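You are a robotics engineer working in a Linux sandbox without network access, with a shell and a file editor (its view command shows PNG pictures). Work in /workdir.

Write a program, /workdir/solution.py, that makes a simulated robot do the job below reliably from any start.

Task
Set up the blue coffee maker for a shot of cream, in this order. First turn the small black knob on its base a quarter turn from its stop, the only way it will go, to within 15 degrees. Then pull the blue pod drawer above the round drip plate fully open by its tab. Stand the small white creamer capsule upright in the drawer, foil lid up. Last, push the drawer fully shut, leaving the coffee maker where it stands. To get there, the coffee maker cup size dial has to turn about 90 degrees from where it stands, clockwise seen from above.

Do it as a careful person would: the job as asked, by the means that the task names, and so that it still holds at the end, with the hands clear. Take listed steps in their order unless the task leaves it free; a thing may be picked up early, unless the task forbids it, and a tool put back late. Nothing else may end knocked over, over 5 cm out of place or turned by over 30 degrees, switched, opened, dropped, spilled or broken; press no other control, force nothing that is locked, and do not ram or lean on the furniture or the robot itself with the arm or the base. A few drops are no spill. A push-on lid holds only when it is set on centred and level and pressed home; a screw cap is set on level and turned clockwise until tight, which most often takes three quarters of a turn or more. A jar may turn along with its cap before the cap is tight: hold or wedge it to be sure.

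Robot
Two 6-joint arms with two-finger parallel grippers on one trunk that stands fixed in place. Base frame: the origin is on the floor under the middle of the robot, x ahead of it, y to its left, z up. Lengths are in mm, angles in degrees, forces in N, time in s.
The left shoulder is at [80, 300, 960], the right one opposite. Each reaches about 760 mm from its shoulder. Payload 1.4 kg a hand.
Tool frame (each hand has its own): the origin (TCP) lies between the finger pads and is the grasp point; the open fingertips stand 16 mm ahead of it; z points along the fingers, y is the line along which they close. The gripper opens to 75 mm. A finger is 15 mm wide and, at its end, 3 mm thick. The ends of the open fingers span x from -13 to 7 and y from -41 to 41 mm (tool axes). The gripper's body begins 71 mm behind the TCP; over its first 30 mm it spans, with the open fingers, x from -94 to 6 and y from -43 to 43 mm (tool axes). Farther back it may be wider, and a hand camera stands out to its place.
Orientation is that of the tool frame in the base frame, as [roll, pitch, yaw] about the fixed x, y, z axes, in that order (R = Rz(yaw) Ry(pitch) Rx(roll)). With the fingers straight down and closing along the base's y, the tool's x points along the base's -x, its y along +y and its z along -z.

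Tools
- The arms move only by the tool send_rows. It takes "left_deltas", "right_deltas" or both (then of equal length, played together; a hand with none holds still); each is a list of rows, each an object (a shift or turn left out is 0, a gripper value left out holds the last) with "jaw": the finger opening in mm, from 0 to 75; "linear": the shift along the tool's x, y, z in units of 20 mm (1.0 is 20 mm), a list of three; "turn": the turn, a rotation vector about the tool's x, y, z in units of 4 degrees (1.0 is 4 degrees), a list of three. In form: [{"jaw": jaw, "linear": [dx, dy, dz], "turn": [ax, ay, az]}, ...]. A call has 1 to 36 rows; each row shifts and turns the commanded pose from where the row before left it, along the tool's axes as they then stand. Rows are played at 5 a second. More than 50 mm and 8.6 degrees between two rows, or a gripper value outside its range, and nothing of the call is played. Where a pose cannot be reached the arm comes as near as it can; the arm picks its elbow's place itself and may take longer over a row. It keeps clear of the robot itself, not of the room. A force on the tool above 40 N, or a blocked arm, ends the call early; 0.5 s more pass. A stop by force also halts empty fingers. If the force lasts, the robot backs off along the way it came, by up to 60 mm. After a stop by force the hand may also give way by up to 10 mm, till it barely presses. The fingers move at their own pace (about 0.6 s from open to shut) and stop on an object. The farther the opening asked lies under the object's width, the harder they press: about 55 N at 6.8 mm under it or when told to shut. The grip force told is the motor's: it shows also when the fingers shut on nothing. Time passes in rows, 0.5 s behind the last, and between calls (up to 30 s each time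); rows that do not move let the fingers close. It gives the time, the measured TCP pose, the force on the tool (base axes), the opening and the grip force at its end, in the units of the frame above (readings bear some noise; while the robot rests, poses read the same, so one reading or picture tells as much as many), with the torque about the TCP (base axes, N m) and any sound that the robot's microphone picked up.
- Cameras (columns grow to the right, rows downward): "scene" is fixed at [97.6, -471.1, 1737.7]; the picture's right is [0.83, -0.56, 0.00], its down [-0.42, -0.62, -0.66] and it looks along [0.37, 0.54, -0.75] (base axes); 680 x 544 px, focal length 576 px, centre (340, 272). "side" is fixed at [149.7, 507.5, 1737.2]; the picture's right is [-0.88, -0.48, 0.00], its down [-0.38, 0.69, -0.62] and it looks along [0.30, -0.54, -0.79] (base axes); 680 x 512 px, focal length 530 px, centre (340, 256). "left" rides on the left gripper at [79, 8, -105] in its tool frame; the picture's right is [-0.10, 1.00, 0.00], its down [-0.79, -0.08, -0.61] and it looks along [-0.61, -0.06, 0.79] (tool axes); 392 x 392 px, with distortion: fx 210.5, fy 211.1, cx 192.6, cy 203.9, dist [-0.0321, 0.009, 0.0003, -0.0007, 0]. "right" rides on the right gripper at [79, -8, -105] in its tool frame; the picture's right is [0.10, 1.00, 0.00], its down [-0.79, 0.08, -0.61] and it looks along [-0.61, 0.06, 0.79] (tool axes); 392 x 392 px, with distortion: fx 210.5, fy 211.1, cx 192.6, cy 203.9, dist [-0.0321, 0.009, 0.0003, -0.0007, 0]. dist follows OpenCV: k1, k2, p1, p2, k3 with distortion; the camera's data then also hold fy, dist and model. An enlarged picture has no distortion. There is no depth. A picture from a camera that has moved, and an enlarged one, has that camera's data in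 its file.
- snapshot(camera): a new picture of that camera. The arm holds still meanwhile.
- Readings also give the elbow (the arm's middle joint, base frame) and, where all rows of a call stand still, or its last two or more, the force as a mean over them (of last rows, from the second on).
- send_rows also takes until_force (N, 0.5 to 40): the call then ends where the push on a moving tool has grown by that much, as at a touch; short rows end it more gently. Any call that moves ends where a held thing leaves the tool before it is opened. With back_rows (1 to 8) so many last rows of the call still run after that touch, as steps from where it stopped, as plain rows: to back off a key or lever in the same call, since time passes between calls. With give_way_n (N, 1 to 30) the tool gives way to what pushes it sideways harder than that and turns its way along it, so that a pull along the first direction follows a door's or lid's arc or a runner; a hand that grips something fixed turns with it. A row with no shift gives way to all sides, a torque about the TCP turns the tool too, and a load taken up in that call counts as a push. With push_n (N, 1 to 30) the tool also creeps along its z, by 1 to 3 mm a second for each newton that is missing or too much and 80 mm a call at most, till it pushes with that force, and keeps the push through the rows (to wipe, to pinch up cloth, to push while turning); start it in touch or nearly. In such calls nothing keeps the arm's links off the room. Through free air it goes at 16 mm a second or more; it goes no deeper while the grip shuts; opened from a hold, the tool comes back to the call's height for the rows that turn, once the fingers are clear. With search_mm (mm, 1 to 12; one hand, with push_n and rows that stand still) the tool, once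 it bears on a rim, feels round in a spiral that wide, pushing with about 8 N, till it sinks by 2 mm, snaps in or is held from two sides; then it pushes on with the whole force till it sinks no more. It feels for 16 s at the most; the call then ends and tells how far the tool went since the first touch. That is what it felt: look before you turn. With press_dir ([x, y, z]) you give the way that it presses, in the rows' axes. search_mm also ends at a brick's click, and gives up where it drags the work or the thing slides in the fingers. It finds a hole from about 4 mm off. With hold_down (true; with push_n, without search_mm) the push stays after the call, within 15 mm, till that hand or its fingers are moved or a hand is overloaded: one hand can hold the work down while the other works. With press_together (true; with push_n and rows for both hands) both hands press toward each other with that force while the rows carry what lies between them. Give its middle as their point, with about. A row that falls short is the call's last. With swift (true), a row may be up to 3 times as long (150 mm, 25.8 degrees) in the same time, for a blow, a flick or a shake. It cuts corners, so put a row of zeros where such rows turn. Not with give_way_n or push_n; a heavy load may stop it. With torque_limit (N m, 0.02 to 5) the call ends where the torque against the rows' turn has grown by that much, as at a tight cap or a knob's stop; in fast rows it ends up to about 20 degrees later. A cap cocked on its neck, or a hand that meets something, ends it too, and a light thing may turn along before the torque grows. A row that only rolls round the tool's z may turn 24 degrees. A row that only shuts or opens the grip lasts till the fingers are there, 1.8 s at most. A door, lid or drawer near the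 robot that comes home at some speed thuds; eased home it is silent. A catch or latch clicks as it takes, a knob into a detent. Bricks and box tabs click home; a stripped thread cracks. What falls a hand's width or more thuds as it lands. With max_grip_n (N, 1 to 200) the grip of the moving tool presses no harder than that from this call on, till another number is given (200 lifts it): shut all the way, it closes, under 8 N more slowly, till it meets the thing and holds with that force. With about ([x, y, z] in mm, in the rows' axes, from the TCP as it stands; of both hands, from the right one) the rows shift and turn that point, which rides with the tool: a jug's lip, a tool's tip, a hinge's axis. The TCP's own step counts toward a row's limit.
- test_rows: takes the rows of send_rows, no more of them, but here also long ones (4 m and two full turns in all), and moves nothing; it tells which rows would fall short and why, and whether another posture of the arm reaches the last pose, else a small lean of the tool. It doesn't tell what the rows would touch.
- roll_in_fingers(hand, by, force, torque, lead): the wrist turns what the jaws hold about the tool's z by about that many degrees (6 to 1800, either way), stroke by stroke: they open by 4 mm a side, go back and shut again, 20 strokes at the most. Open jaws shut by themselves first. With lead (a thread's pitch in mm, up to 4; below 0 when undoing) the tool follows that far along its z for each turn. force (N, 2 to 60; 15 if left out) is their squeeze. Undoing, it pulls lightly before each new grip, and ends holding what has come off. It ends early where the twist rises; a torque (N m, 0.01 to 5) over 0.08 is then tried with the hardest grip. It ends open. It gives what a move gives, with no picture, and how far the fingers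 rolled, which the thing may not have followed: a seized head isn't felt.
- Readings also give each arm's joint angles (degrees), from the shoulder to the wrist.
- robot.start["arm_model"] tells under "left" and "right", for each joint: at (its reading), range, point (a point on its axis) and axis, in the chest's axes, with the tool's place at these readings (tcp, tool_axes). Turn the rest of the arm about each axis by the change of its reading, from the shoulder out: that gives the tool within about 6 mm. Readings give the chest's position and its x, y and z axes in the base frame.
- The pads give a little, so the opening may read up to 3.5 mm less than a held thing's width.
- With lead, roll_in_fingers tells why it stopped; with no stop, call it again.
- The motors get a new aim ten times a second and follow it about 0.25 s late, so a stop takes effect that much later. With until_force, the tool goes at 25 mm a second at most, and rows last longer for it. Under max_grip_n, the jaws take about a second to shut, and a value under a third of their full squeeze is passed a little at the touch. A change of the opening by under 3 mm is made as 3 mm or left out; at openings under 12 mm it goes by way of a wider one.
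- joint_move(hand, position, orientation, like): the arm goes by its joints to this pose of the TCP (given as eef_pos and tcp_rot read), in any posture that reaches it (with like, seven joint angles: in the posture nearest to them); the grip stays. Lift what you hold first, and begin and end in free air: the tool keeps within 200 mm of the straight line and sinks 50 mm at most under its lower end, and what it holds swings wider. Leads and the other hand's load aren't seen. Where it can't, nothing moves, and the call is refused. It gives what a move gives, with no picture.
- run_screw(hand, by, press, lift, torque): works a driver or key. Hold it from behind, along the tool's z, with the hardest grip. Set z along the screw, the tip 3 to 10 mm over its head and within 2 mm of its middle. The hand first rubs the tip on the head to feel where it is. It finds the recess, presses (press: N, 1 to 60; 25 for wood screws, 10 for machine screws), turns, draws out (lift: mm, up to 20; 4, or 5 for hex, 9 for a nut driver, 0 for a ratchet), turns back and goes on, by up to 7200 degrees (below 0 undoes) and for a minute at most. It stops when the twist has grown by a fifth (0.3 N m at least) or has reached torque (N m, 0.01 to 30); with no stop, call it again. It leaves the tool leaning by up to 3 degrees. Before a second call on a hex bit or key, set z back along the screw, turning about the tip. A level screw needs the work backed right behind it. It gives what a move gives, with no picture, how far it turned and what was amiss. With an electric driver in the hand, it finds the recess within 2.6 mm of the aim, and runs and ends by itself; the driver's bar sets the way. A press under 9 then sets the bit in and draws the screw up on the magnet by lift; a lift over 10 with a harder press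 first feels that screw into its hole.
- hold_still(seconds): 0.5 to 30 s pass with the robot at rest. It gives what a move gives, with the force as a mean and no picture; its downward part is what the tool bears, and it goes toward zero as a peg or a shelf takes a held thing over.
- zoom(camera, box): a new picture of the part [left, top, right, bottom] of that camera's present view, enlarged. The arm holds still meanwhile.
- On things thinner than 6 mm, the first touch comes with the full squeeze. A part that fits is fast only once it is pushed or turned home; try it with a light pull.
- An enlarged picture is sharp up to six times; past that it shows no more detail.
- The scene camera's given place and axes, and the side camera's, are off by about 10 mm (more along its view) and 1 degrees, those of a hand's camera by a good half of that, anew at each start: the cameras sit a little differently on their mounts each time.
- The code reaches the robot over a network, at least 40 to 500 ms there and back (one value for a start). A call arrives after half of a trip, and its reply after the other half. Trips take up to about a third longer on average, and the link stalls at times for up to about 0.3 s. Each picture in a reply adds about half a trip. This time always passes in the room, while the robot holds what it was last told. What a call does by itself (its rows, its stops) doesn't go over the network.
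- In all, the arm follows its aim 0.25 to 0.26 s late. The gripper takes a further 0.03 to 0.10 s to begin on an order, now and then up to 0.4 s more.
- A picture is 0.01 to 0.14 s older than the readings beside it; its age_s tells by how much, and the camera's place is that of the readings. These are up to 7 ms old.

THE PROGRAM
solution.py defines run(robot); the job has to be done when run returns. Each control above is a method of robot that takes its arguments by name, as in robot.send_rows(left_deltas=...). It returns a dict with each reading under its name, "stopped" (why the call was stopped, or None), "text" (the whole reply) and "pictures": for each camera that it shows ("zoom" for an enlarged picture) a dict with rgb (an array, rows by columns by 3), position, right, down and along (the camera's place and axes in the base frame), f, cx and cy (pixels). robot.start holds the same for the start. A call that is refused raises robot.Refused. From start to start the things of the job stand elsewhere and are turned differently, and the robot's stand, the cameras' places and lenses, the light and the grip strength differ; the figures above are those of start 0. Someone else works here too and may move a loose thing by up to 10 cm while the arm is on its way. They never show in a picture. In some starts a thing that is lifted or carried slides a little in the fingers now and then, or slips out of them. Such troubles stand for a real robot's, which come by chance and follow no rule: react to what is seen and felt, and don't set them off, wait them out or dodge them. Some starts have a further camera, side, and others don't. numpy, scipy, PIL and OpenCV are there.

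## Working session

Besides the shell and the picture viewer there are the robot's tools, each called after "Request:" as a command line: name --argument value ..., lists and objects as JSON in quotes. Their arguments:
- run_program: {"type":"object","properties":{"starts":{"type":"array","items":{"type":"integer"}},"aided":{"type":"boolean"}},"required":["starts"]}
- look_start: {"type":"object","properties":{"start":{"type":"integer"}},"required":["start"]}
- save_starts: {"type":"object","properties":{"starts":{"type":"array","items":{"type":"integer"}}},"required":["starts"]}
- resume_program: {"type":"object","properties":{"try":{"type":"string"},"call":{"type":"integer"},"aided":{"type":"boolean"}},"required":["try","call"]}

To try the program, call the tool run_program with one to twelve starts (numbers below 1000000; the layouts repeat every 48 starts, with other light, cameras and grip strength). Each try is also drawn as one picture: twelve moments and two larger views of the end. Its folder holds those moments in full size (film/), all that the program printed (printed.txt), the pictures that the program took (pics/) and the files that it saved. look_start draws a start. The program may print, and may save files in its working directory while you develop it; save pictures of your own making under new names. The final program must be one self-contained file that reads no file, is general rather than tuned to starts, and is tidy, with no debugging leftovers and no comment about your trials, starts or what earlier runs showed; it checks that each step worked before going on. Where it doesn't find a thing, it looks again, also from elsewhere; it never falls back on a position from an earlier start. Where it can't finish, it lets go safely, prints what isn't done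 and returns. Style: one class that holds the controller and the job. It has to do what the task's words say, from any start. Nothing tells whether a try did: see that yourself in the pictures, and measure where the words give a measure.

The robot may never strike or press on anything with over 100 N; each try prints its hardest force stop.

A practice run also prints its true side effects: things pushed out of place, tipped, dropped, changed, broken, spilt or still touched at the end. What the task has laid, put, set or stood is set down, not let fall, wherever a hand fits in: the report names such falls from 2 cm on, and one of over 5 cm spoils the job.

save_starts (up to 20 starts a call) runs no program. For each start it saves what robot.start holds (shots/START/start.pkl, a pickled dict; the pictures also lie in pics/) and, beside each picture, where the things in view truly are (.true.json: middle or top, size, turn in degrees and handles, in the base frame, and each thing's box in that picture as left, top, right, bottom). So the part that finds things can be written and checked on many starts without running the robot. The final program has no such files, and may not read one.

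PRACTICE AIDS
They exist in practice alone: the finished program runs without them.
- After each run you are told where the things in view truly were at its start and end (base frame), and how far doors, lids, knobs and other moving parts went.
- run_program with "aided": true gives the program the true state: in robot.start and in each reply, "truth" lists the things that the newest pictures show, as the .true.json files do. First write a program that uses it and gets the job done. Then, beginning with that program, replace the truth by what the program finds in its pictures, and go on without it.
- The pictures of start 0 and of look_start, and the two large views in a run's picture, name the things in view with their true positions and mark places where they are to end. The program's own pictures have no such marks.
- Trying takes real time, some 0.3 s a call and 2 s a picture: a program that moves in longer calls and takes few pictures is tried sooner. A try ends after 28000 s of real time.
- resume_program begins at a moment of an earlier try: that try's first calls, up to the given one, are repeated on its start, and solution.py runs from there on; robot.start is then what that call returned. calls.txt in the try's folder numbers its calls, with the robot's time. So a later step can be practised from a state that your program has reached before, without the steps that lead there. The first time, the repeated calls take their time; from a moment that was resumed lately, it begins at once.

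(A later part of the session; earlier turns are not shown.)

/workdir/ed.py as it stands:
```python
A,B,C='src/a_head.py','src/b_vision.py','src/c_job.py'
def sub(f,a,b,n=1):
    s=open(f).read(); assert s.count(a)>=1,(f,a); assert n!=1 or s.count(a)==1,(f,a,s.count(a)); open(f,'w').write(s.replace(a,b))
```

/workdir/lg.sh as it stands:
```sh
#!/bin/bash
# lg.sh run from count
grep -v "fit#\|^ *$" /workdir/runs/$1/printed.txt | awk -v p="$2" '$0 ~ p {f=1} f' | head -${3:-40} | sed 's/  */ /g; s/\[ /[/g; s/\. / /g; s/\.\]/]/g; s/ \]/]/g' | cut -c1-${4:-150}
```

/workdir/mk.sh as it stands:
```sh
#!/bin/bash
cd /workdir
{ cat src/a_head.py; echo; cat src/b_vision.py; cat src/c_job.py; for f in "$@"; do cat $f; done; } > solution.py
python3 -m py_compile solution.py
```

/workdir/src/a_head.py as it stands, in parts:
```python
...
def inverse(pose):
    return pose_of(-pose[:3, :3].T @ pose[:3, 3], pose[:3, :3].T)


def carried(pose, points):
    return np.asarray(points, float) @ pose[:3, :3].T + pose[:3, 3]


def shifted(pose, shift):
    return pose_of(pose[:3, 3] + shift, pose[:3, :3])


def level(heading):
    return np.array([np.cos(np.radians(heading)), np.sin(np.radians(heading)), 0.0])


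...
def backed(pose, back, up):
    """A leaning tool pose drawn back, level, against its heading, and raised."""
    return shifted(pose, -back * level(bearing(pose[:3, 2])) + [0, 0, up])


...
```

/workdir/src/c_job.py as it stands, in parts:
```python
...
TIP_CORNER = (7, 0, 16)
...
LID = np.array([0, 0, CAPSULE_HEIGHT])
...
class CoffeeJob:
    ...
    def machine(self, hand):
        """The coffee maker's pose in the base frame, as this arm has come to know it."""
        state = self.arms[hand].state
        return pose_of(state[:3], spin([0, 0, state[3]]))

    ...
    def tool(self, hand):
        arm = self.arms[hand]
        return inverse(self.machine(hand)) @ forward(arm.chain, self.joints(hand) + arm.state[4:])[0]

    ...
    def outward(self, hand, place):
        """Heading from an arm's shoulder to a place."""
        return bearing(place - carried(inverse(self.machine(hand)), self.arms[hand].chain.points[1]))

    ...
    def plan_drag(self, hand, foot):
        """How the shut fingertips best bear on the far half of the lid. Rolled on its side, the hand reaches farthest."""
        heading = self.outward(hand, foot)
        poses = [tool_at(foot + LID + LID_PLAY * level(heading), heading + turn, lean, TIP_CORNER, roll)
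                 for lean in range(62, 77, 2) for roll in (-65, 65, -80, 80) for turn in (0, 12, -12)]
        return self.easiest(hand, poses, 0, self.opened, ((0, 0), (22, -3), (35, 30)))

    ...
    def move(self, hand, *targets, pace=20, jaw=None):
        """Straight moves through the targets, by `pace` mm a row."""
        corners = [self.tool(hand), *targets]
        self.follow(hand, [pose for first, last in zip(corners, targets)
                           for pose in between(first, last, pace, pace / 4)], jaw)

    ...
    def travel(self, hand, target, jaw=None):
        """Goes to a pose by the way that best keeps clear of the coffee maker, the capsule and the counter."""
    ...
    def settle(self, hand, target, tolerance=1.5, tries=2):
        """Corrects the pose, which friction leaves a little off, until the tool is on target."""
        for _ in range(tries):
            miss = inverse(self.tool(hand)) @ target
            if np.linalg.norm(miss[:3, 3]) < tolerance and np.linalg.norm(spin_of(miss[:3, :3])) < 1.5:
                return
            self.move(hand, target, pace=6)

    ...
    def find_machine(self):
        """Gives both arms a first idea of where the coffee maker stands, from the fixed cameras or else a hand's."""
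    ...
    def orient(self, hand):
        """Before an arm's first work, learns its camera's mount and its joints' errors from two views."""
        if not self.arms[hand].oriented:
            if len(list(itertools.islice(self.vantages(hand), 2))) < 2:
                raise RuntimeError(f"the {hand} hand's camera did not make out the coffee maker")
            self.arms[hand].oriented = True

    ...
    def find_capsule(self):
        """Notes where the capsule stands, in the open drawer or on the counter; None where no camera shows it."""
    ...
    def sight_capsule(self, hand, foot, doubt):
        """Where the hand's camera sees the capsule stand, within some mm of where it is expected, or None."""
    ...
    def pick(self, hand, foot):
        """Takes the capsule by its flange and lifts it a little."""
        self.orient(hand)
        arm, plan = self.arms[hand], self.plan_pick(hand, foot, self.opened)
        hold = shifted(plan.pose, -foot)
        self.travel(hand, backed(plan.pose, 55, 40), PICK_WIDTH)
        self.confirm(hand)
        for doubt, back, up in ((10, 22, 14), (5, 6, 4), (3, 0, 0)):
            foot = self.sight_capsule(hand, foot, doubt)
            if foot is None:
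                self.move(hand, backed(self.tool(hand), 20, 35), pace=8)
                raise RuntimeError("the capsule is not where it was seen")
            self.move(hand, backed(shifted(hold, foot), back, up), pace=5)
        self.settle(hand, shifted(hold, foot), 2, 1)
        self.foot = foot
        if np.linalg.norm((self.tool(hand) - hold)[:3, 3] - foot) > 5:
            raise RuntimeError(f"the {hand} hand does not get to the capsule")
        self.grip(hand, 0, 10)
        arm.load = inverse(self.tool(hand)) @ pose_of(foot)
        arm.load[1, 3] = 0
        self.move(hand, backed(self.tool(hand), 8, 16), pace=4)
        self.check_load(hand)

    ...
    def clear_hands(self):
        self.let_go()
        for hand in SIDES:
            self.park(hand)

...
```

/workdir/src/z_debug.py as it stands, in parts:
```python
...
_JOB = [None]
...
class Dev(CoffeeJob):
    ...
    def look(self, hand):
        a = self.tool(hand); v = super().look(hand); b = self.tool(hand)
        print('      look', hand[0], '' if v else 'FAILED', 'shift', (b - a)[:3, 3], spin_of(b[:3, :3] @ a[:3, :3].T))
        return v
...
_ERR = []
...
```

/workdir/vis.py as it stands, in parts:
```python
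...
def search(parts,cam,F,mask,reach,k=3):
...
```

Request:
resume_program --try "024_start44" --call 66 --aided true

```text
start 44: the program ran to its end; ended at 320 s after 155 calls; force stops 0; side effects: none; picture: runs/028_start44/film.png
truly, at the start (base frame, mm): coffee maker cup size dial middle [569.0, 149.0, 997.0], turned to 0.0 degrees (shut 0.0, open 120.0); coffee maker pod drawer middle [610.0, 108.0, 1119.0], slid to 0.0 (shut 0.0, open 95.0); plain creamer cup middle [666.0, -29.0, 962.0], turned 130.0 degrees; sideboard drawer middle [581.0, 305.0, 804.0], slid to 0.0 (shut 0.0, open 254.0); silicone bar mat middle [625.0, 325.0, 951.0], turned 0.0 degrees; coffee maker brew button middle [559.0, 76.0, 989.0], slid to -0.0 (shut 0.0, open 3.0); mug middle [589.0, 550.0, 1002.0], turned 0.0 degrees; mug middle [695.0, 432.0, 1001.0], turned -75.0 degrees
truly, at the end (base frame, mm): coffee maker cup size dial middle [568.0, 149.0, 997.0], turned to 89.9 degrees (shut 0.0, open 120.0); coffee maker pod drawer middle [610.0, 107.0, 1119.0], slid to 0.0 (shut 0.0, open 95.0); plain creamer cup middle [628.0, 105.0, 1124.0], turned 144.0 degrees; sideboard drawer middle [581.0, 305.0, 804.0], slid to 0.0 (shut 0.0, open 254.0); silicone bar mat middle [625.0, 325.0, 951.0], turned 0.0 degrees; coffee maker brew button middle [559.0, 75.0, 989.0], slid to -0.0 (shut 0.0, open 3.0); mug middle [589.0, 550.0, 1002.0], turned 0.0 degrees; mug middle [695.0, 432.0, 1001.0], turned -75.0 degrees
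truly, parts that move: coffee maker cup size dial turns from 0 (shut) to 120 (open) degrees: 0 at the start, 0 to 89.9 on the way, 89.9 at the end; coffee maker pod drawer slides from 0 (shut) to 95 (open) mm: 0 at the start, 0 to 95 on the way, 0 at the end; sideboard drawer slides from 0 (shut) to 254 (open) mm: 0 at the start, 0 to 0 on the way, 0 at the end; coffee maker brew button slides from 0 (shut) to 3 (open) mm: -0 at the start, -0 to -0 on the way, -0 at the end; coffee maker water lid turns from 0 (shut) to 100 (open) degrees: -0 at the start, -0 to -0 on the way, -0 at the end; air conditioner front grille turns from 0 (shut) to 85 (open) degrees: -0 at the start, -0 to -0 on the way, -0 at the end
                                                                                                                                                                                                                                                                                                                                                                                                                                                                                                                                                                                                                                                                                                                                                                                                                                                                                                                                                                                                                                   
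                                                                                                                                                                                                                                                                                                                                                                                                                                                                                                                                                                                                                                                                                                                                                                                                                                                                                                                                                                                                                                                                                                                                                                                                                                                                                                                                                                                                                                                                                                                                                           

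[]
```

```bash
cd /workdir && ./lg.sh 028_start44 "plan_errand" 62 170
```

```text
>> plan_errand -> namespace(hand='right', place=array([-120., -135., -3]))
t107.9 rise r n11 [-237.2 -406.2 141.3] h16.7 l55.2 r0.2 miss [-1.5 -0.8 0.6] e [0.1 -0.2 -0.7 -0.4 -0.2 -0.4] el116 F [0 0 -2] w 75.0 0.0 
t111.4 travel r n11 [-234.8 -189.7 160] h34.9 l59.7 r0.1 miss [0.2 0.3 -0] e [0.2 0.4 -0.3 -0.8 0.4 0.1] el103 F [-3 -3 -2] w 75.0 0.0 
 look r shift [10 -9.6 1.5] [0.5 -0.5 -0.5]
t114.3 travel r n6 [-165.3 -179.1 114.6] h39.9 l51.9 r-0.2 miss [-0.3 0.9 -0.4] e [-0.4 0.5 -0.3 0.3 -0.7 -0.3] el91 F [-3 -1 -3] w 75.0 0.0 
 look r shift [0.2 0.2 -0.7] [0.1 -0.1 0.2]
t119.7 travel r n15 [59.6 -115.7 60.8] h82.8 l68.0 r-57.2 miss [-0.1 -1.2 1] e [0.3 0.9 -0.7 0.4 0.4 0.2] el59 F [-13 -6 -2] w 0.0 36.1 
 look r shift [1.7 -0.2 -0] [-0.1 0.5 -0.3]
>> sight_capsule right 10 -> [87.7 -91.7 -3.5]
t123.2 drag r n8 [82.6 -92.8 38.6] h82.9 l67.9 r-57.1 miss [0.7 -1.3 0.4] e [0.4 0.9 -0.5 0.1 0.5 0.2] el44 F [-16 -8 -2] w 0.0 35.9 
t128.1 drag r n21 [61.4 -104.6 36.9] h83.8 l67.3 r-56.7 miss [-1.9 0.3 -6.4] e [0.2 -0.7 -1.2 0.5 0.4 0.4] el60 F [-4 -2 -4] w 0.0 36.4 
t129.8 drag r n6 [43.8 -122.4 55.1] h83.7 l67.3 r-56.6 miss [-1.4 0.7 -4.1] e [-0.3 -0.9 0.5 -0.9 -0.3 -0.3] el69 F [2 3 -0] w 0.0 36.2 
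 look r shift [-1.9 1.9 -0.6] [-0.5 0.2 0.3]
>> sight_capsule right 10 -> [73.3 -101.3 -2.9]
t133.2 drag r n8 [66 -102.6 38] h83.2 l67.7 r-57.0 miss [-1.6 -1.5 -0.8] e [0.2 1.1 -1.2 0.3 0.2 0.3] el58 F [-8 -5 -1] w 0.0 36.4 
t134.0 settle r n1 [65.8 -101.4 33.9] h83.7 l67.4 r-56.7 miss [-1.7 -0.4 -4.9] e [0.1 1.2 -1.6 0.3 -0.2 0.3] el58 F [-7 -4 -0] w 0.0 36.3 
t138.5 drag r n19 [46.3 -113.2 36.7] h84.0 l66.9 r-56.2 miss [-1.5 -0.5 -7.3] e [0.1 -0.8 -1.5 0.9 -0.2 0.2] el68 F [0 0 -3] w 0.0 36.2 
t140.3 drag r n6 [32.6 -132.4 57.9] h82.8 l67.8 r-56.8 miss [1 -0.2 -1.9] e [-0.1 -1.1 0.8 -0.5 -0.3 -0.5] el76 F [5 3 -0] w 0.0 36.2 
 look r shift [-0.2 -0.2 0.8] [-0.1 -0 0]
>> sight_capsule right 10 -> [58.9 -109.6 -2.5]
t143.7 drag r n8 [52.6 -110.2 38.2] h83.2 l68.0 r-57.2 miss [-0.5 -0.9 -1] e [0.2 0.8 -1 0.7 0.4 0.4] el67 F [-9 -6 -0] w 0.0 36.6 
t148.4 drag r n20 [32.6 -123 37.2] h83.5 l67.4 r-56.8 miss [-1.2 -1 -7] e [0.1 -0.8 -1.3 0.8 0.1 0.3] el76 F [1 -1 -2] w 0.0 36.6 
t150.2 drag r n6 [14.2 -139.5 54.7] h83.3 l67.5 r-56.9 miss [-2.5 1.3 -5.5] e [-0.5 -0.9 -0.3 0.7 -1 -0.4] el84 F [5 3 -0] w 0.0 36.2 
 look r shift [0.1 -0.1 0.4] [-0 -0 -0.1]
>> sight_capsule right 10 -> [44.7 -118.8 -2.2]
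t152.1 grip r n1 [13.9 -139.3 53.7] h83.2 l67.5 r-56.9 miss e [-0 -0 -0.3 0.3 -0 -0.1] el84 F [3 1 1] w 0.0 36.2 
t153.7 grip r n4 [13.8 -139.1 53.7] h83.2 l67.5 r-56.9 miss e [-0.1 -0 -0.3 0.3 -0 -0.1] el84 F [0 1 -0] w 12.1 0.0 
t159.0 travel r n17 [-227.7 -408 141.4] h17.1 l55.5 r-0.2 miss [-1.4 -0.6 1.2] e [-0.1 0 -0.9 0.7 -0.3 0.4] el116 F [-1 0 -4] w 74.7 0.1 
t161.8 park r n11 [-207.5 -426.4 -63.5] h6.7 l2.8 r0.6 miss [-3.1 0.4 -0.5] e [-0.2 0.8 -0.9 0.4 -0.2 -0.6] el94 F [-2 1 1] w 74.7 0.1 
>> survey -> False
>> spot_capsule scene 300 -> [46.6 -117.9 -2.9]
>> plan_errand -> namespace(hand='right', place=array([-120., -135., -3]))
t169.3 rise r n11 [-229.2 -406.9 140.3] h16.7 l55.1 r-0.2 miss [-2.8 0.6 -0] e [-0.7 0.1 -0.9 -0.4 -1.1 -0.6] el116 F [-1 1 -3] w 74.7 0.1 
t174.0 travel r n16 [-6 -151.9 69.1] h31.8 l56.4 r0.1 miss [-0.2 -1.7 2.5] e [0.4 1.3 -1.6 0.9 -0.1 -0.2] el61 F [-8 -3 -2] w 57.7 0.1 
 look r shift [2.4 -1.4 0.7] [0.6 -0.1 -0.8]
>> sight_capsule right 10 -> [42.4 -118.8 -3]
t177.1 pick r n9 [17.4 -134 35.8] h31.7 l55.6 r-0.2 miss [-0.7 -0.2 -4.8] e [0.2 1.1 -1.4 0.9 0.2 -0.1] el51 F [-8 -5 -2] w 57.7 0.0 
>> sight_capsule right 5 -> [43.1 -118.8 -2.9]
t178.9 pick r n4 [31.7 -127.1 27.8] h31.6 l55.6 r-0.0 miss [-0.6 -1.7 -2.9] e [-0 1.2 -1.5 0.7 -0.4 0.3] el42 F [-12 -5 -2] w 57.7 0.3 
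>> sight_capsule right 3 -> [43.2 -120.4 -2.5]
t180.3 pick r n2 [36.9 -124.7 23] h31.5 l55.6 r-0.0 miss [-0.6 -0.8 -4.1] e [-0.2 1.2 -1.6 0.9 -0.6 -0.1] el39 F [-10 -5 -4] w 57.7 0.0 
t181.1 settle r n1 [37 -124.8 23.2] h31.7 l55.6 r-0.1 miss [-0.5 -0.9 -3.9] e [-0.2 1.2 -1.5 0.8 -0.7 -0.1] el39 F [-6 -2 -1] w 57.7 0.1 
t183.1 grip r n4 [37.8 -124.7 20.9] h31.6 l55.9 r-0.1 miss e [0 0.3 -1.3 1.3 -0.1 -0.1] el40 F [14 6 3] w 37.2 6.1 
t184.7 pick r n5 [28.5 -130 27.4] h31.6 l54.8 r-0.2 miss [-2.5 -1.1 -9.5] e [-0.1 -0.5 -1.2 1.1 -0.2 -0.1] el43 F [-3 -1 -2] w 36.3 10.8 
>> check_load right -> None [38.9 -123.5 6] h0.7 l6.1 r3.8 [10.4 0.1 22.4]
t189.4 travel r n16 [-133.8 -145.4 31.2] h40.1 l47.7 r0.2 miss [-1.9 -0.2 -4.8] e [0.1 -0.7 -0.4 0.2 -0.1 0.1] el91 F [7 4 2] w 36.3 10.7 
 look r shift [-0.1 0.1 -0.6] [-0.1 0 0.1]
>> check_load right -> None [-126.5 -138.9 7.7] h8.4 l1.7 r0.2 [10.4 0.1 22.7]
t191.2 set_down r n3 [-128.2 -144.1 22.8] h39.8 l47.4 r-0.1 miss [-0.7 -2.7 -3.4] e [0.1 0.6 -0.8 -0.5 0.1 0.2] el91 F [-5 -3 -2] w 36.3 10.7 
t192.2 set_down r n2 [-127.3 -140.4 22] h40.0 l48.3 r0.0 miss [0.3 1 1.8] e [0.1 0.7 0.6 -0.5 -0.4 0] el91 F [1 0 3] w 36.3 11.0 
t193.0 grip r n1 [-126.5 -140.6 22.7] h39.9 l48.5 r-0.0 miss e [0 0.1 -0 0.2 -0.1 0] el91 F [1 2 1] w 36.3 11.4 
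t194.6 grip r n4 [-127.4 -141.2 20.3] h39.9 l48.2 r-0.0 miss e [0 0 -0.3 0.2 -0.1 0] el91 F [1 0 -1] w 47.1 0.1 
t196.8 put_on_counter r n8 [-169.6 -177.1 39.2] h39.7 l48.1 r-0.0 miss [0 -0.6 -1.1] e [-0.1 -0.7 0.3 0.4 -0.5 -0.4] el103 F [4 3 2] w 47.1 0.1 
t201.3 travel r n13 [-228.7 -409.4 143.3] h16.9 l55.0 r0.2 miss [-2.9 -0.9 1] e [-0 -0.1 -0.5 -0.1 -0.3 -0.4] el115 F [1 2 -2] w 75.0 0.0 
t204.1 park r n11 [-205.9 -428.8 -63.9] h6.3 l2.1 r0.0 miss [-3.5 0.1 0.1] e [-0.2 1.2 -1.3 0.4 -0.3 -0.3] el94 F [-7 2 -1] w 75.0 0.0 
>> survey -> False
>> spot_capsule scene 300 -> [-117.1 -135.5 -3]
>> plan_errand -> namespace(hand='left', place=None)
>> survey -> False
>> read_drawer -> 0.1
t210.6 rise l n11 [-303.7 149.5 142.6] h-3.2 l55.1 r0.1 miss [-1.3 -1 1.8] e [-0.5 -0.3 -0.3 -0.7 -0.6 -0.3] el116 F [3 -0 0] w 75.0 0.0 
t213.2 travel l n7 [-220.5 89.4 173.4] h-25.0 l61.8 r-0.2 miss [-0.4 -0.7 -1.6] e [0.1 0.6 -0.7 -0.6 -0.6 -0.5] el102 F [-3 0 -3] w 75.0 0.1 
```

View /workdir/runs/028_start44/film.png

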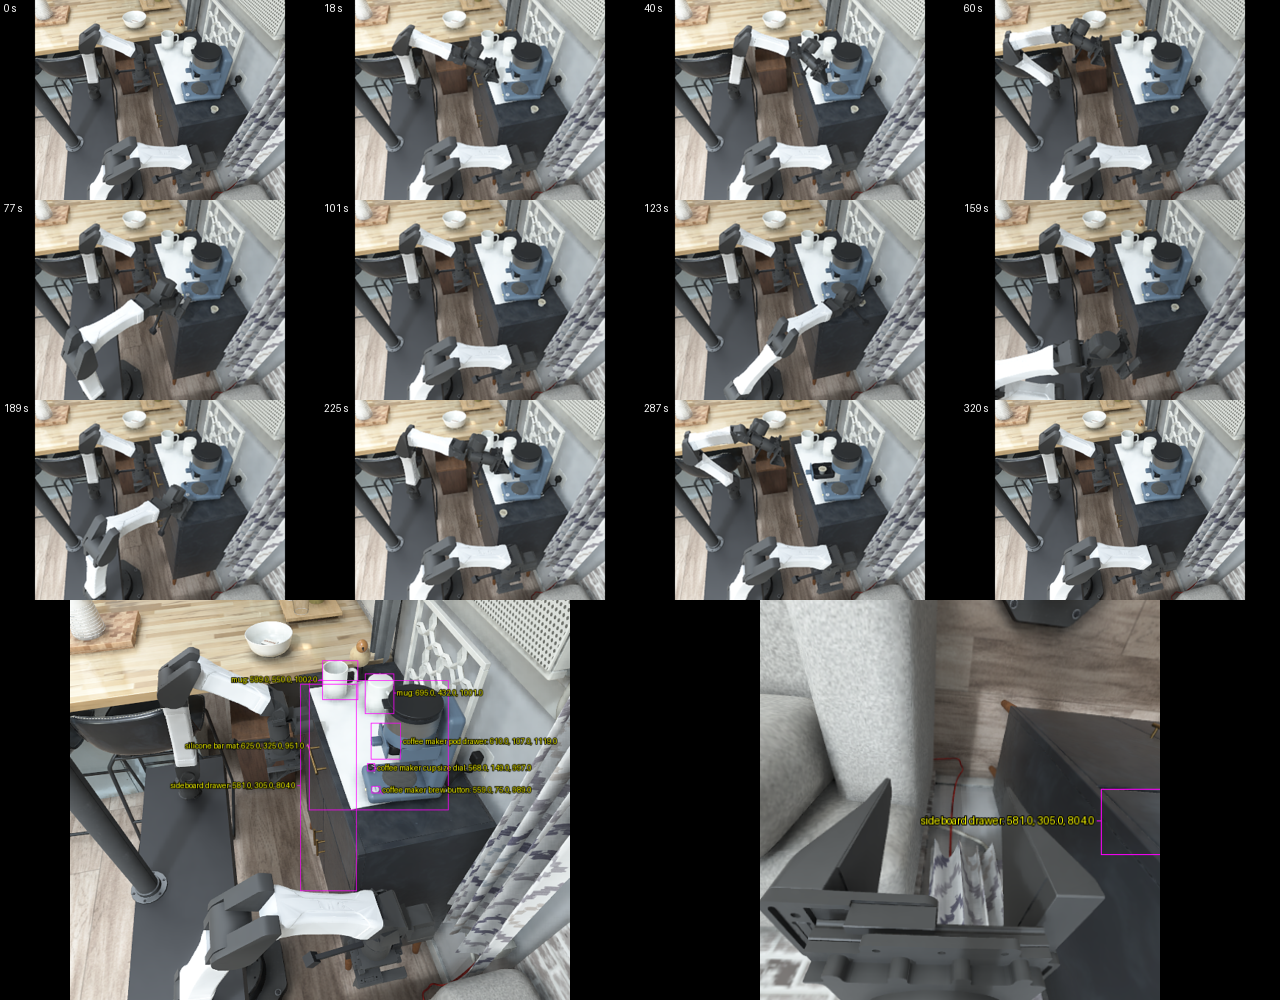

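```bash
cd /workdir && python3 - <<'EOF'
import glob,re,numpy as np
R=[]
for f in sorted(glob.glob('runs/0[12]*/printed.txt')):
    if f<'runs/014': continue
    L=[l for l in open(f) if l.startswith(('t','>> sight'))]
    for i,l in enumerate(L):
        if l.startswith('>> sight_capsule') and ' 3 -> [' in l:
            j=i+1
            while j+1<len(L) and ' settle ' in L[j+1]: j+=1
            m=re.search(r'miss \[(.*?)\].*el(\d+)',L[j])
            if m: R.append((f.split('/')[1],L[j].split()[2],np.array(m.group(1).split(),float),int(m.group(2))))
R.sort(key=lambda r:-np.linalg.norm(r[2]))
print(len(R))
for r in R[:12]: print(r)
EOF
```

```text
75
('016_start108', 'r', array([-1.4,  1.1, -4.7]), 72)
('018_start45', 'r', array([-0.6, -0.4, -4.7]), 66)
('014_start5', 'r', array([-0.5, -0.7, -4.4]), 27)
('018_start19', 'l', array([-0.3,  0.4, -4.1]), 59)
('028_start44', 'r', array([-0.5, -0.9, -3.9]), 39)
('014_start33', 'r', array([-0.1, -1.1, -3.6]), 32)
('016_start54', 'r', array([ 1.9, -0.7,  3.1]), 48)
('022_start1', 'r', array([ 2.3, -1. ,  2.5]), 59)
('018_start25', 'l', array([ 0. ,  1. , -3.2]), 47)
('021_start9', 'r', array([ 1. , -1.4, -2.8]), 35)
('016_start55', 'r', array([2.7, 0. , 1.5]), 79)
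('021_start9', 'l', array([-0.4,  1.7, -2.4]), 52)
```

```bash
cd /workdir && python3 - <<'EOF'
exec(open('ed.py').read())
sub(C,'''        if np.linalg.norm((self.tool(hand) - hold)[:3, 3] - foot) > 5:
''','''        miss = (self.tool(hand) - hold)[:3, 3] - foot
        if np.linalg.norm(miss[:2]) > 5 or not -8 < miss[2] < 5:
''')
EOF
cat > src/y_f.py <<'EOF'
# push the capsule far out before the job
def _shove(job, R, side):
    h = 'right'; job.find_machine(); job.find_capsule(); job.orient(h); foot = job.foot
    sh = carried(inverse(job.machine(h)), job.arms[h].chain.points[1])
    job.travel(h, backed(job.plan_drag(h, foot).pose, 35, 30), 0)
    for k in range(9):
        job.look(h); foot = job.sight_capsule(h, foot, 10)
        if foot is None: break
        r = np.linalg.norm((foot - sh)[:2])
        if r > R or foot[0] > 125: break
        hd = job.outward(h, foot); way = level(hd + (side if foot[1] < -108 else -hd))
        hold = shifted(job.plan_drag(h, foot).pose, -foot - 10 * level(hd) - 7 * way)
        above = shifted(hold, foot + [0, 0, 9]); job.move(h, above, pace=5); job.settle(h, above, 2, 1)
        tip = carried(job.tool(h), TIP_CORNER) - foot - LID
        p = shifted(job.tool(h), [0, 0, -tip[2] - 7]); s = 19 * way
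        job.move(h, p, shifted(p, s), shifted(p, s + [0, 0, 20]), pace=3); foot = foot + 0.6 * s
        job.move(h, backed(shifted(hold, foot), 22, 30), pace=6)
    job.foot = foot; job.clear_hands(); _ERR.append('shoved to R%.0f %s' % (r, foot)); print('SHOVED')
def run(robot):
    job = _JOB[0] = Dev(robot); rng = np.random.default_rng(int(abs(robot.start['left_eef_pos'][0] * 10 + robot.start['right_eef_pos'][1] * 1000)) % 9999)
    try:
        _shove(job, rng.uniform(690, 730), rng.uniform(-20, 25))
        job.find_machine = lambda: None
        job.run()
    finally: print((' ' * 1499 + '\n') * 2); print(_ERR)
EOF
./mk.sh src/z_debug.py src/y_f.py
```

```text
(no output)
```

Request:
run_program --starts '[203,40,33,34,44,5]' --aided true

```text
start 203: the program ran to its end; ended at 392 s after 202 calls; force stops 0; side effects: none; picture: runs/029_start203/film.png
truly, at the start (base frame, mm): coffee maker cup size dial middle [669.0, 49.0, 997.0], turned to 0.0 degrees (shut 0.0, open 120.0); coffee maker pod drawer middle [710.0, 8.0, 1119.0], slid to 0.0 (shut 0.0, open 95.0); plain creamer cup middle [703.0, -125.0, 962.0], turned -85.0 degrees; sideboard drawer middle [681.0, 205.0, 804.0], slid to 0.0 (shut 0.0, open 254.0); mug middle [689.0, 450.0, 1002.0], turned 0.0 degrees; silicone bar mat middle [725.0, 225.0, 951.0], turned 0.0 degrees; coffee maker brew button middle [659.0, -24.0, 989.0], slid to -0.0 (shut 0.0, open 3.0); mug middle [795.0, 332.0, 1001.0], turned -75.0 degrees
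truly, at the end (base frame, mm): coffee maker cup size dial middle [668.0, 49.0, 997.0], turned to 89.9 degrees (shut 0.0, open 120.0); coffee maker pod drawer middle [710.0, 8.0, 1119.0], slid to 0.0 (shut 0.0, open 95.0); plain creamer cup middle [743.0, 8.0, 1124.0], turned -98.0 degrees; sideboard drawer middle [681.0, 205.0, 804.0], slid to 0.0 (shut 0.0, open 254.0); mug middle [689.0, 450.0, 1002.0], turned 0.0 degrees; silicone bar mat middle [725.0, 225.0, 951.0], turned 0.0 degrees; coffee maker brew button middle [658.0, -24.0, 989.0], slid to -0.0 (shut 0.0, open 3.0); mug middle [795.0, 332.0, 1001.0], turned -75.0 degrees
truly, parts that move: coffee maker cup size dial turns from 0 (shut) to 120 (open) degrees: 0 at the start, 0 to 89.9 on the way, 89.9 at the end; coffee maker pod drawer slides from 0 (shut) to 95 (open) mm: 0 at the start, 0 to 95 on the way, 0 at the end; sideboard drawer slides from 0 (shut) to 254 (open) mm: 0 at the start, 0 to 0 on the way, 0 at the end; coffee maker brew button slides from 0 (shut) to 3 (open) mm: -0 at the start, -0 to -0 on the way, -0 at the end; coffee maker water lid turns from 0 (shut) to 100 (open) degrees: -0 at the start, -0 to -0 on the way, -0 at the end; air conditioner front grille turns from 0 (shut) to 85 (open) degrees: -0 at the start, -0 to -0 on the way, -0 at the end
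                                                                                                                                                                                                                                                                                                                                                                                                                                                                                                                                                                                                                                                                                                                                                                                                                                                                                                                                                                                            
                                                                                                                                                                                                                                                                                                                                                                                                                                                                                                                                                                                                                                                                                                                                                                                                                                                                                                                                                                                                                                                                                                                                                                                                                                                                                                                                                                                                                                                                                                   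                                                        

['shoved to R697 [  19.  -118.7   -1.9]']

start 40: the program ran to its end; ended at 462 s after 270 calls; force stops 0; side effects: none; picture: runs/029_start40/film.png
truly, at the start (base frame, mm): coffee maker cup size dial middle [619.0, 99.0, 997.0], turned to 0.0 degrees (shut 0.0, open 120.0); coffee maker pod drawer middle [660.0, 58.0, 1119.0], slid to 0.0 (shut 0.0, open 95.0); plain creamer cup middle [689.0, -84.0, 962.0], turned 46.0 degrees; sideboard drawer middle [631.0, 255.0, 804.0], slid to 0.0 (shut 0.0, open 254.0); silicone bar mat middle [675.0, 275.0, 951.0], turned 0.0 degrees; mug middle [639.0, 500.0, 1002.0], turned 0.0 degrees; coffee maker brew button middle [609.0, 26.0, 989.0], slid to -0.0 (shut 0.0, open 3.0); mug middle [745.0, 382.0, 1001.0], turned -75.0 degrees
truly, at the end (base frame, mm): coffee maker cup size dial middle [619.0, 100.0, 997.0], turned to 89.3 degrees (shut 0.0, open 120.0); coffee maker pod drawer middle [660.0, 58.0, 1119.0], slid to 0.0 (shut 0.0, open 95.0); plain creamer cup middle [680.0, 56.0, 1124.0], turned 67.0 degrees; sideboard drawer middle [631.0, 255.0, 804.0], slid to 0.0 (shut 0.0, open 254.0); silicone bar mat middle [675.0, 275.0, 951.0], turned 0.0 degrees; mug middle [639.0, 500.0, 1002.0], turned 0.0 degrees; coffee maker brew button middle [608.0, 26.0, 989.0], slid to -0.0 (shut 0.0, open 3.0); mug middle [745.0, 382.0, 1001.0], turned -75.0 degrees
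truly, parts that move: coffee maker cup size dial turns from 0 (shut) to 120 (open) degrees: 0 at the start, 0 to 89.3 on the way, 89.3 at the end; coffee maker pod drawer slides from 0 (shut) to 95 (open) mm: 0 at the start, 0 to 95 on the way, 0 at the end; sideboard drawer slides from 0 (shut) to 254 (open) mm: 0 at the start, 0 to 0 on the way, 0 at the end; coffee maker brew button slides from 0 (shut) to 3 (open) mm: -0 at the start, -0 to -0 on the way, -0 at the end; coffee maker water lid turns from 0 (shut) to 100 (open) degrees: -0 at the start, -0 to -0 on the way, -0 at the end; air conditioner front grille turns from 0 (shut) to 85 (open) degrees: -0 at the start, -0 to -0 on the way, -0 at the end
                                                                                                                                                                                                                                                                                                                                                                                                                                                                                                                                                                                                                                                                                                                                                                                                                                                                                 
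                                                                                                                                                                                                                                                                                                                                                                                                                                                                                                                                                                                                                                                                                                                                                                                                                                                                                                                                                                                                                                                                                                                                                                                                                                                                                                                                                                                                                                                                                                                                                           

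['shoved to R706 [  63.8 -107.8   -2.8]', 'check_load: the right hand does not hold the capsule', 'ferry: the right hand does not hold the capsule']

start 33: the program ran to its end; ended at 444 s after 252 calls; force stops 0; side effects: none; picture: runs/029_start33/film.png
truly, at the start (base frame, mm): coffee maker cup size dial middle [619.0, 99.0, 997.0], turned to 0.0 degrees (shut 0.0, open 120.0); coffee maker pod drawer middle [660.0, 58.0, 1119.0], slid to 0.0 (shut 0.0, open 95.0); plain creamer cup middle [722.0, -97.0, 962.0], turned 177.0 degrees; sideboard drawer middle [631.0, 255.0, 804.0], slid to 0.0 (shut 0.0, open 254.0); silicone bar mat middle [675.0, 275.0, 951.0], turned 0.0 degrees; mug middle [639.0, 500.0, 1002.0], turned 0.0 degrees; coffee maker brew button middle [609.0, 26.0, 989.0], slid to -0.0 (shut 0.0, open 3.0); mug middle [745.0, 382.0, 1001.0], turned -75.0 degrees
truly, at the end (base frame, mm): coffee maker cup size dial middle [619.0, 100.0, 997.0], turned to 89.9 degrees (shut 0.0, open 120.0); coffee maker pod drawer middle [660.0, 58.0, 1119.0], slid to 0.0 (shut 0.0, open 95.0); plain creamer cup middle [681.0, 55.0, 1124.0], turned -169.0 degrees; sideboard drawer middle [631.0, 255.0, 804.0], slid to 0.0 (shut 0.0, open 254.0); silicone bar mat middle [675.0, 275.0, 951.0], turned 0.0 degrees; mug middle [639.0, 500.0, 1002.0], turned 0.0 degrees; coffee maker brew button middle [609.0, 26.0, 989.0], slid to -0.0 (shut 0.0, open 3.0); mug middle [745.0, 382.0, 1001.0], turned -75.0 degrees
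truly, parts that move: coffee maker cup size dial turns from 0 (shut) to 120 (open) degrees: 0 at the start, 0 to 89.9 on the way, 89.9 at the end; coffee maker pod drawer slides from 0 (shut) to 95 (open) mm: 0 at the start, 0 to 95 on the way, 0 at the end; sideboard drawer slides from 0 (shut) to 254 (open) mm: 0 at the start, 0 to 0 on the way, 0 at the end; coffee maker brew button slides from 0 (shut) to 3 (open) mm: -0 at the start, -0 to -0 on the way, -0 at the end; coffee maker water lid turns from 0 (shut) to 100 (open) degrees: -0 at the start, -0 to -0 on the way, -0 at the end; air conditioner front grille turns from 0 (shut) to 85 (open) degrees: -0 at the start, -0 to -0 on the way, -0 at the end
                                                                                                                                                                                                                                                                                                                                                                                                                                                                                                                                                                                                                                                                                                                                                                                                                                                                                                                                                                                            
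                                                                                                                                                                                                                                                                                                                                                                                                                                                                                                                                                                                                                                                                                                                                                                                                                                                                                                                                                                                                                                                                                                                                                                                                                                                                                                                                                                                                                                                                                                                                                           

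['shoved to R695 [  63.8 -143.7   -1.9]']

start 34: the program ran to its end; ended at 379 s after 246 calls; force stops 0; side effects: none; picture: runs/029_start34/film.png
truly, at the start (base frame, mm): coffee maker cup size dial middle [619.0, 99.0, 997.0], turned to 0.0 degrees (shut 0.0, open 120.0); coffee maker pod drawer middle [660.0, 58.0, 1119.0], slid to 0.0 (shut 0.0, open 95.0); plain creamer cup middle [706.0, -103.0, 962.0], turned 165.0 degrees; sideboard drawer middle [631.0, 255.0, 804.0], slid to 0.0 (shut 0.0, open 254.0); silicone bar mat middle [675.0, 275.0, 951.0], turned 0.0 degrees; mug middle [639.0, 500.0, 1002.0], turned 0.0 degrees; coffee maker brew button middle [609.0, 26.0, 989.0], slid to -0.0 (shut 0.0, open 3.0); mug middle [745.0, 382.0, 1001.0], turned -75.0 degrees; coffee maker middle [691.0, 54.0, 1088.0], turned -97.0 degrees
truly, at the end (base frame, mm): coffee maker cup size dial middle [619.0, 100.0, 997.0], turned to 90.1 degrees (shut 0.0, open 120.0); coffee maker pod drawer middle [660.0, 58.0, 1119.0], slid to 0.0 (shut 0.0, open 95.0); plain creamer cup middle [683.0, 58.0, 1124.0], turned 175.0 degrees; sideboard drawer middle [631.0, 255.0, 804.0], slid to 0.0 (shut 0.0, open 254.0); silicone bar mat middle [675.0, 275.0, 951.0], turned 0.0 degrees; mug middle [639.0, 500.0, 1002.0], turned 0.0 degrees; coffee maker brew button middle [609.0, 27.0, 989.0], slid to -0.0 (shut 0.0, open 3.0); mug middle [745.0, 382.0, 1001.0], turned -75.0 degrees; coffee maker middle [691.0, 54.0, 1088.0], turned -97.0 degrees
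truly, parts that move: coffee maker cup size dial turns from 0 (shut) to 120 (open) degrees: 0 at the start, 0 to 90.1 on the way, 90.1 at the end; coffee maker pod drawer slides from 0 (shut) to 95 (open) mm: 0 at the start, 0 to 95 on the way, 0 at the end; sideboard drawer slides from 0 (shut) to 254 (open) mm: 0 at the start, 0 to 0 on the way, 0 at the end; coffee maker brew button slides from 0 (shut) to 3 (open) mm: -0 at the start, -0 to -0 on the way, -0 at the end; coffee maker water lid turns from 0 (shut) to 100 (open) degrees: -0 at the start, -0 to -0 on the way, -0 at the end; air conditioner front grille turns from 0 (shut) to 85 (open) degrees: -0 at the start, -0 to -0 on the way, -0 at the end
                                                                                                                                                                                                                                                                                                                                                                                                                                                                                                                                                                                                                                                                                                                                                                                                                                                                                                                                                                                            
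                                                                                                                                                                                                                                                                                                                                                                                                                                                                                                                                                                                                                                                                                                                                                                                                                                                                                                                                                                                                                                                                                                                                                                                                                                                                                                                                                                                                                                                                                                                                                           

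['shoved to R719 [  95.4 -134.5   -3.9]']

start 44: the program ran to its end; ended at 388 s after 244 calls; force stops 0; side effects: none; picture: runs/029_start44/film.png
truly, at the start (base frame, mm): coffee maker cup size dial middle [569.0, 149.0, 997.0], turned to 0.0 degrees (shut 0.0, open 120.0); coffee maker pod drawer middle [610.0, 108.0, 1119.0], slid to 0.0 (shut 0.0, open 95.0); plain creamer cup middle [666.0, -29.0, 962.0], turned 130.0 degrees; sideboard drawer middle [581.0, 305.0, 804.0], slid to 0.0 (shut 0.0, open 254.0); silicone bar mat middle [625.0, 325.0, 951.0], turned 0.0 degrees; coffee maker brew button middle [559.0, 76.0, 989.0], slid to -0.0 (shut 0.0, open 3.0); mug middle [589.0, 550.0, 1002.0], turned 0.0 degrees; mug middle [695.0, 432.0, 1001.0], turned -75.0 degrees
truly, at the end (base frame, mm): coffee maker cup size dial middle [569.0, 150.0, 997.0], turned to 90.4 degrees (shut 0.0, open 120.0); coffee maker pod drawer middle [610.0, 108.0, 1119.0], slid to 0.0 (shut 0.0, open 95.0); plain creamer cup middle [625.0, 107.0, 1124.0], turned 137.0 degrees; sideboard drawer middle [581.0, 305.0, 804.0], slid to 0.0 (shut 0.0, open 254.0); silicone bar mat middle [625.0, 325.0, 951.0], turned 0.0 degrees; coffee maker brew button middle [559.0, 76.0, 989.0], slid to -0.0 (shut 0.0, open 3.0); mug middle [589.0, 550.0, 1002.0], turned 0.0 degrees; mug middle [695.0, 432.0, 1001.0], turned -75.0 degrees
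truly, parts that move: coffee maker cup size dial turns from 0 (shut) to 120 (open) degrees: 0 at the start, 0 to 90.4 on the way, 90.4 at the end; coffee maker pod drawer slides from 0 (shut) to 95 (open) mm: 0 at the start, 0 to 95 on the way, 0 at the end; sideboard drawer slides from 0 (shut) to 254 (open) mm: 0 at the start, 0 to 0 on the way, 0 at the end; coffee maker brew button slides from 0 (shut) to 3 (open) mm: -0 at the start, -0 to -0 on the way, -0 at the end; coffee maker water lid turns from 0 (shut) to 100 (open) degrees: -0 at the start, -0 to -0 on the way, -0 at the end; air conditioner front grille turns from 0 (shut) to 85 (open) degrees: -0 at the start, -0 to -0 on the way, -0 at the end
                                                                                                                                                                                                                                                                                                                                                                                                                                                                                                                                                                                                                                                                                                                                                                                                                                                                                                                                                                                               
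                                                                                                                                                                                                                                                                                                                                                                                                                                                                                                                                                                                                                                                                                                                                                                                                                                                                                                                                                                                                                                                                                                                                                                                                                                                                                                                                                                                                                                                                                                                                                           

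['shoved to R738 [123.  -93.3  -3.4]']

start 5: the program ran to its end; ended at 460 s after 240 calls; force stops 0; side effects: none; picture: runs/029_start5/film.png
truly, at the start (base frame, mm): coffee maker cup size dial middle [619.0, 99.0, 997.0], turned to 0.0 degrees (shut 0.0, open 120.0); coffee maker pod drawer middle [660.0, 58.0, 1119.0], slid to 0.0 (shut 0.0, open 95.0); plain creamer cup middle [691.0, -54.0, 962.0], turned 5.0 degrees; sideboard drawer middle [631.0, 255.0, 804.0], slid to 0.0 (shut 0.0, open 254.0); silicone bar mat middle [675.0, 275.0, 951.0], turned 0.0 degrees; mug middle [639.0, 500.0, 1002.0], turned 0.0 degrees; coffee maker brew button middle [609.0, 26.0, 989.0], slid to -0.0 (shut 0.0, open 3.0); mug middle [745.0, 382.0, 1001.0], turned -75.0 degrees; coffee maker middle [691.0, 54.0, 1088.0], turned -97.0 degrees
truly, at the end (base frame, mm): coffee maker cup size dial middle [619.0, 100.0, 997.0], turned to 89.8 degrees (shut 0.0, open 120.0); coffee maker pod drawer middle [660.0, 58.0, 1119.0], slid to 0.0 (shut 0.0, open 95.0); plain creamer cup middle [681.0, 56.0, 1124.0], turned 17.0 degrees; sideboard drawer middle [631.0, 255.0, 804.0], slid to 0.0 (shut 0.0, open 254.0); silicone bar mat middle [675.0, 275.0, 951.0], turned 0.0 degrees; mug middle [639.0, 500.0, 1002.0], turned 0.0 degrees; coffee maker brew button middle [609.0, 27.0, 989.0], slid to -0.0 (shut 0.0, open 3.0); mug middle [745.0, 382.0, 1001.0], turned -75.0 degrees; coffee maker middle [691.0, 54.0, 1088.0], turned -97.0 degrees
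truly, parts that move: coffee maker cup size dial turns from 0 (shut) to 120 (open) degrees: 0 at the start, 0 to 89.8 on the way, 89.8 at the end; coffee maker pod drawer slides from 0 (shut) to 95 (open) mm: 0 at the start, 0 to 95 on the way, 0 at the end; sideboard drawer slides from 0 (shut) to 254 (open) mm: 0 at the start, 0 to 0 on the way, 0 at the end; coffee maker brew button slides from 0 (shut) to 3 (open) mm: -0 at the start, -0 to -0 on the way, -0 at the end; coffee maker water lid turns from 0 (shut) to 100 (open) degrees: -0 at the start, -0 to -0 on the way, -0 at the end; air conditioner front grille turns from 0 (shut) to 85 (open) degrees: -0 at the start, -0 to -0 on the way, -0 at the end
                                                                                                                                                                                                                                                                                                                                                                                                                                                                                                                                                                                                                                                                                                                                                                                                                                                                                                                                                                                               
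                                                                                                                                                                                                                                                                                                                                                                                                                                                                                                                                                                                                                                                                                                                                                                                                                                                                                                                                                                                                                                                                                                                                                                                                                                                                                                                                                                                                                                                                                                                                                           

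['shoved to R710 [ 51.2 -95.7  -2.5]']
```

```bash
cd /workdir && grep -v "fit#\|^ *$" runs/029_start40/printed.txt | grep -B16 -A8 "!! check_load" | sed 's/  */ /g; s/\[ /[/g; s/\. / /g; s/\.\]/]/g' | cut -c1-170; echo ......; grep -v "^ *$" runs/029_start203/printed.txt | grep -B26 -A1 "spot_capsule [a-z]* 33 -> \[" | sed 's/  */ /g; s/\[ /[/g; s/\. / /g; s/\.\]/]/g' | cut -c1-170
```

```text
>> spot_capsule scene 300 -> None
>> spot_capsule side 300 -> [25.5 -127.1 -3 ]
>> plan_errand -> namespace(hand='right', place=array([-120., -135., -3]))
t249.0 rise r n11 [-279 -365 138.9] h16.3 l55.1 r0.0 miss [-1.2 4 3.9] e [-1.3 -0.7 0.4 -1.1 -1.3 -1 ] el115 F [-2 2 -5] w 74.6 0.1 
t253.8 travel r n16 [-29.3 -153.9 69.4] h26.4 l56.9 r0.1 miss [0.5 0.7 2.9] e [0.1 0.2 1.1 -0.8 -0.3 -0.4] el58 F [-13 -5 -4] w 57.6 0.2 
 look r shift [1.3 -0.8 0.8] [0.8 0.2 -0.7]
>> sight_capsule right 10 -> [19.3 -126.9 -4.5]
t257.6 pick r n9 [-6 -137.4 41.7] h26.4 l57.1 r-0.1 miss [0.4 2.3 2.7] e [-0.1 0.2 1 -1.5 0 -0.5] el51 F [-8 -3 -2] w 57.6 0.0 
>> sight_capsule right 5 -> [19.4 -126.5 -3.6]
t259.8 pick r n4 [9.7 -131.4 31.9] h26.6 l57.0 r-0.0 miss [1.7 0.8 2 ] e [-0.2 -0.4 1.9 -1 -0.3 -0.3] el41 F [-9 -4 -3] w 57.6 0.0 
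>> sight_capsule right 3 -> [20.4 -128.1 -3.7]
t261.6 pick r n2 [15.7 -128.5 29.9] h26.7 l57.6 r0.0 miss [1.3 2.7 4.2] e [-0.3 0.1 1.1 -1 -0.3 -0.3] el38 F [-16 -6 -4] w 57.6 0.1 
t262.6 settle r n1 [14.8 -130.4 28.4] h26.4 l57.0 r-0.1 miss [0.5 0.7 2.7] e [-0.4 -1.3 2.6 -1.8 -0.2 -0.2] el38 F [-8 -3 -3] w 57.6 0.1 
t265.6 grip r n4 [16.1 -127.4 36.4] h26.3 l57.9 r-0.2 miss e [-0.2 -0.5 2.1 -0.7 -0.3 -0.1] el36 F [5 1 2] w 18.7 0.0 
t267.1 grip r n4 [16.3 -127.3 36.1] h26.3 l58.0 r-0.1 miss e [-0.2 -0.4 1.8 -0.4 -0.3 -0.2] el36 F [5 0 2] w 0.0 41.5 
t269.0 pick r n5 [9.2 -130.8 45.8] h26.3 l57.1 r-0.1 miss [0.1 0 -6.3] e [-0.2 -1.7 2 -0.7 -0.3 -0.2] el36 F [-0 0 -1] w 0.0 41.4 
!! check_load the right hand does not hold the capsule
!! ferry the right hand does not hold the capsule
t269.9 grip r n1 [9.8 -131.1 54 ] h26.2 l57.7 r-0.1 miss e [0 -0.1 1.7 -1 -0 -0 ] el34 F [-7 -2 -2] w 0.0 41.4 
t271.5 grip r n4 [9.7 -129.9 53.9] h26.3 l57.8 r-0.1 miss e [-0.1 -0.1 1.7 -0.8 -0 -0 ] el34 F [1 0 1] w 12.0 0.0 
t277.3 travel r n18 [-278.7 -367.8 138.5] h16.3 l55.0 r0.1 miss [-1.6 2.1 2.6] e [-0.8 -0.5 1.3 -0.3 -0.8 -0.7] el115 F [1 2 1] w 74.6 0.0 
t280.2 park r n11 [-258.6 -383.9 -64.9] h3.7 l3.0 r1.0 miss [-1.6 -0.6 2 ] e [-0 0.9 -0.4 -0.2 -0.2 0.1] el93 F [-6 1 -1] w 74.6 0.0 
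>> survey -> False
>> spot_capsule scene 300 -> [27.4 -133.3 -3 ]
>> plan_errand -> namespace(hand='right', place=array([-120., -135., -3]))
......
t318.4 grip r n4 [-25.1 -131.6 21.3] h22.2 l56.7 r-0.0 miss e [-0 -0.1 -0.7 0.7 -0.1 -0.1] el39 F [0 -1 -0] w 36.2 10.0 
t320.3 pick r n5 [-33.9 -135.5 26.9] h22.1 l55.4 r0.0 miss [-1.4 -0.9 -10.4] e [-0 -1.3 0.1 0.3 -0.2 -0.1] el41 F [15 4 2] w 36.2 10.1 
 fit#86 check_load q0.85 n91 motion [1.8 1.5 1.9 2.1 -5.2 -0.4]
>> check_load right -> None [-23.7 -130.5 3.7] h-0.5 l4.3 r1.6 [12.8 0.8 22.5]
t328.3 travel r n26 [-131.5 -6.3 231.3] h11.9 l81.7 r-0.3 miss [0.5 -0 -2 ] e [0.2 0.3 -0 -0.1 0.2 0.4] el41 F [0 -0 1] w 36.2 10.3 
 fit#87 look q0.81 n130 motion [-1.9 0.5 1.2 0.5 -0 -0.5]
 look r shift [2 -0.4 -1.1] [-0.5 0 0.5]
 fit#88 check_load q0.85 n93 motion [-2.9 -0.9 -0.3 -3.3 5.8 0.3]
>> check_load right -> None [-114.4 -3 211.2] h-8.4 l24.0 r7.4 [16.5 0.7 18.1]
 fit#89 refit q0.77 n367 motion [-0 0.1 -0.1 -0 -0 -0 ]
>> read_drawer -> 95.7
t333.1 put_in_drawer r n6 [-118.8 -2.2 200.8] h12.3 l78.9 r-0.2 miss [0.4 1.3 -1.6] e [-0.2 0.4 -0.3 0.3 -0.1 0.5] el39 F [-12 -9 -7] w 36.2 9.9 
 fit#90 look q0.53 n172 motion [1.9 -2 0.1 0 -0 -0.4]
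 look r shift [-1.8 1.4 -0.1] [-0 0 0.4]
t335.5 set_down r n4 [-118.4 -2.2 188.1] h12.1 l76.2 r0.4 miss [0.8 1.3 -0.3] e [-0.2 0.5 -0.5 0.7 -0.1 0.3] el36 F [2 3 3] w 36.2 10.3 
t336.8 set_down r n2 [-117.4 -1.8 188.7] h12.0 l77.3 r0.8 miss [1.7 1.6 6.2] e [-0 -0.7 0.9 0.8 0.4 -0.3] el39 F [6 5 5] w 36.2 9.9 
t338.1 settle r n2 [-118.4 -2.9 188.2] h11.9 l77.0 r0.7 miss [0.8 0.6 5.8] e [0 -0.5 0.8 1.6 0.3 -0.4] el39 F [-5 -4 -3] w 36.2 10.7 
t339.2 grip r n1 [-118.5 -2.6 188.6] h11.9 l77.1 r0.7 miss e [-0 0.1 -0.1 0.2 -0 0 ] el39 F [-3 -2 -0] w 36.2 10.6 
t341.0 grip r n4 [-117.9 -1.7 190 ] h12.1 l77.5 r1.0 miss e [-0 0 -0.1 0.6 0.1 0 ] el39 F [-1 -1 -1] w 47.2 0.1 
t343.5 put_in_drawer r n8 [-125.7 -1.5 222.4] h12.2 l82.7 r0.4 miss [2 2.3 -9.6] e [0.1 -1.5 0.3 -0.3 0.4 -0.1] el43 F [3 1 0] w 47.2 0.0 
t349.4 travel r n19 [-341.3 -329 145.2] h16.6 l55.8 r-0.0 miss [-3.5 -0.1 2.4] e [-0.3 0.1 -0.1 0.5 -0.6 -0.6] el116 F [1 1 1] w 75.0 0.1 
t352.5 park r n11 [-310.9 -341.1 -65.3] h8.1 l1.5 r1.0 miss [-2.3 1.3 -1.2] e [-0.4 0.6 -0.8 0.4 -0.3 -0.5] el94 F [-7 0 -2] w 75.0 0.1 
 fit#91 refit q0.77 n367 motion [0 -0 0 0 0 0]
 fit#92 refit q0.71 n348 motion [-0 0 0 0 0 0]
>> survey -> False
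 fit#93 spot_capsule q0.91 n103 motion [1.2 0.2 0.1 -0 -0 -0 ]
>> spot_capsule scene 33 -> [-95.2 6.7 158.1]
>> capsule_is_in_drawer -> True
```

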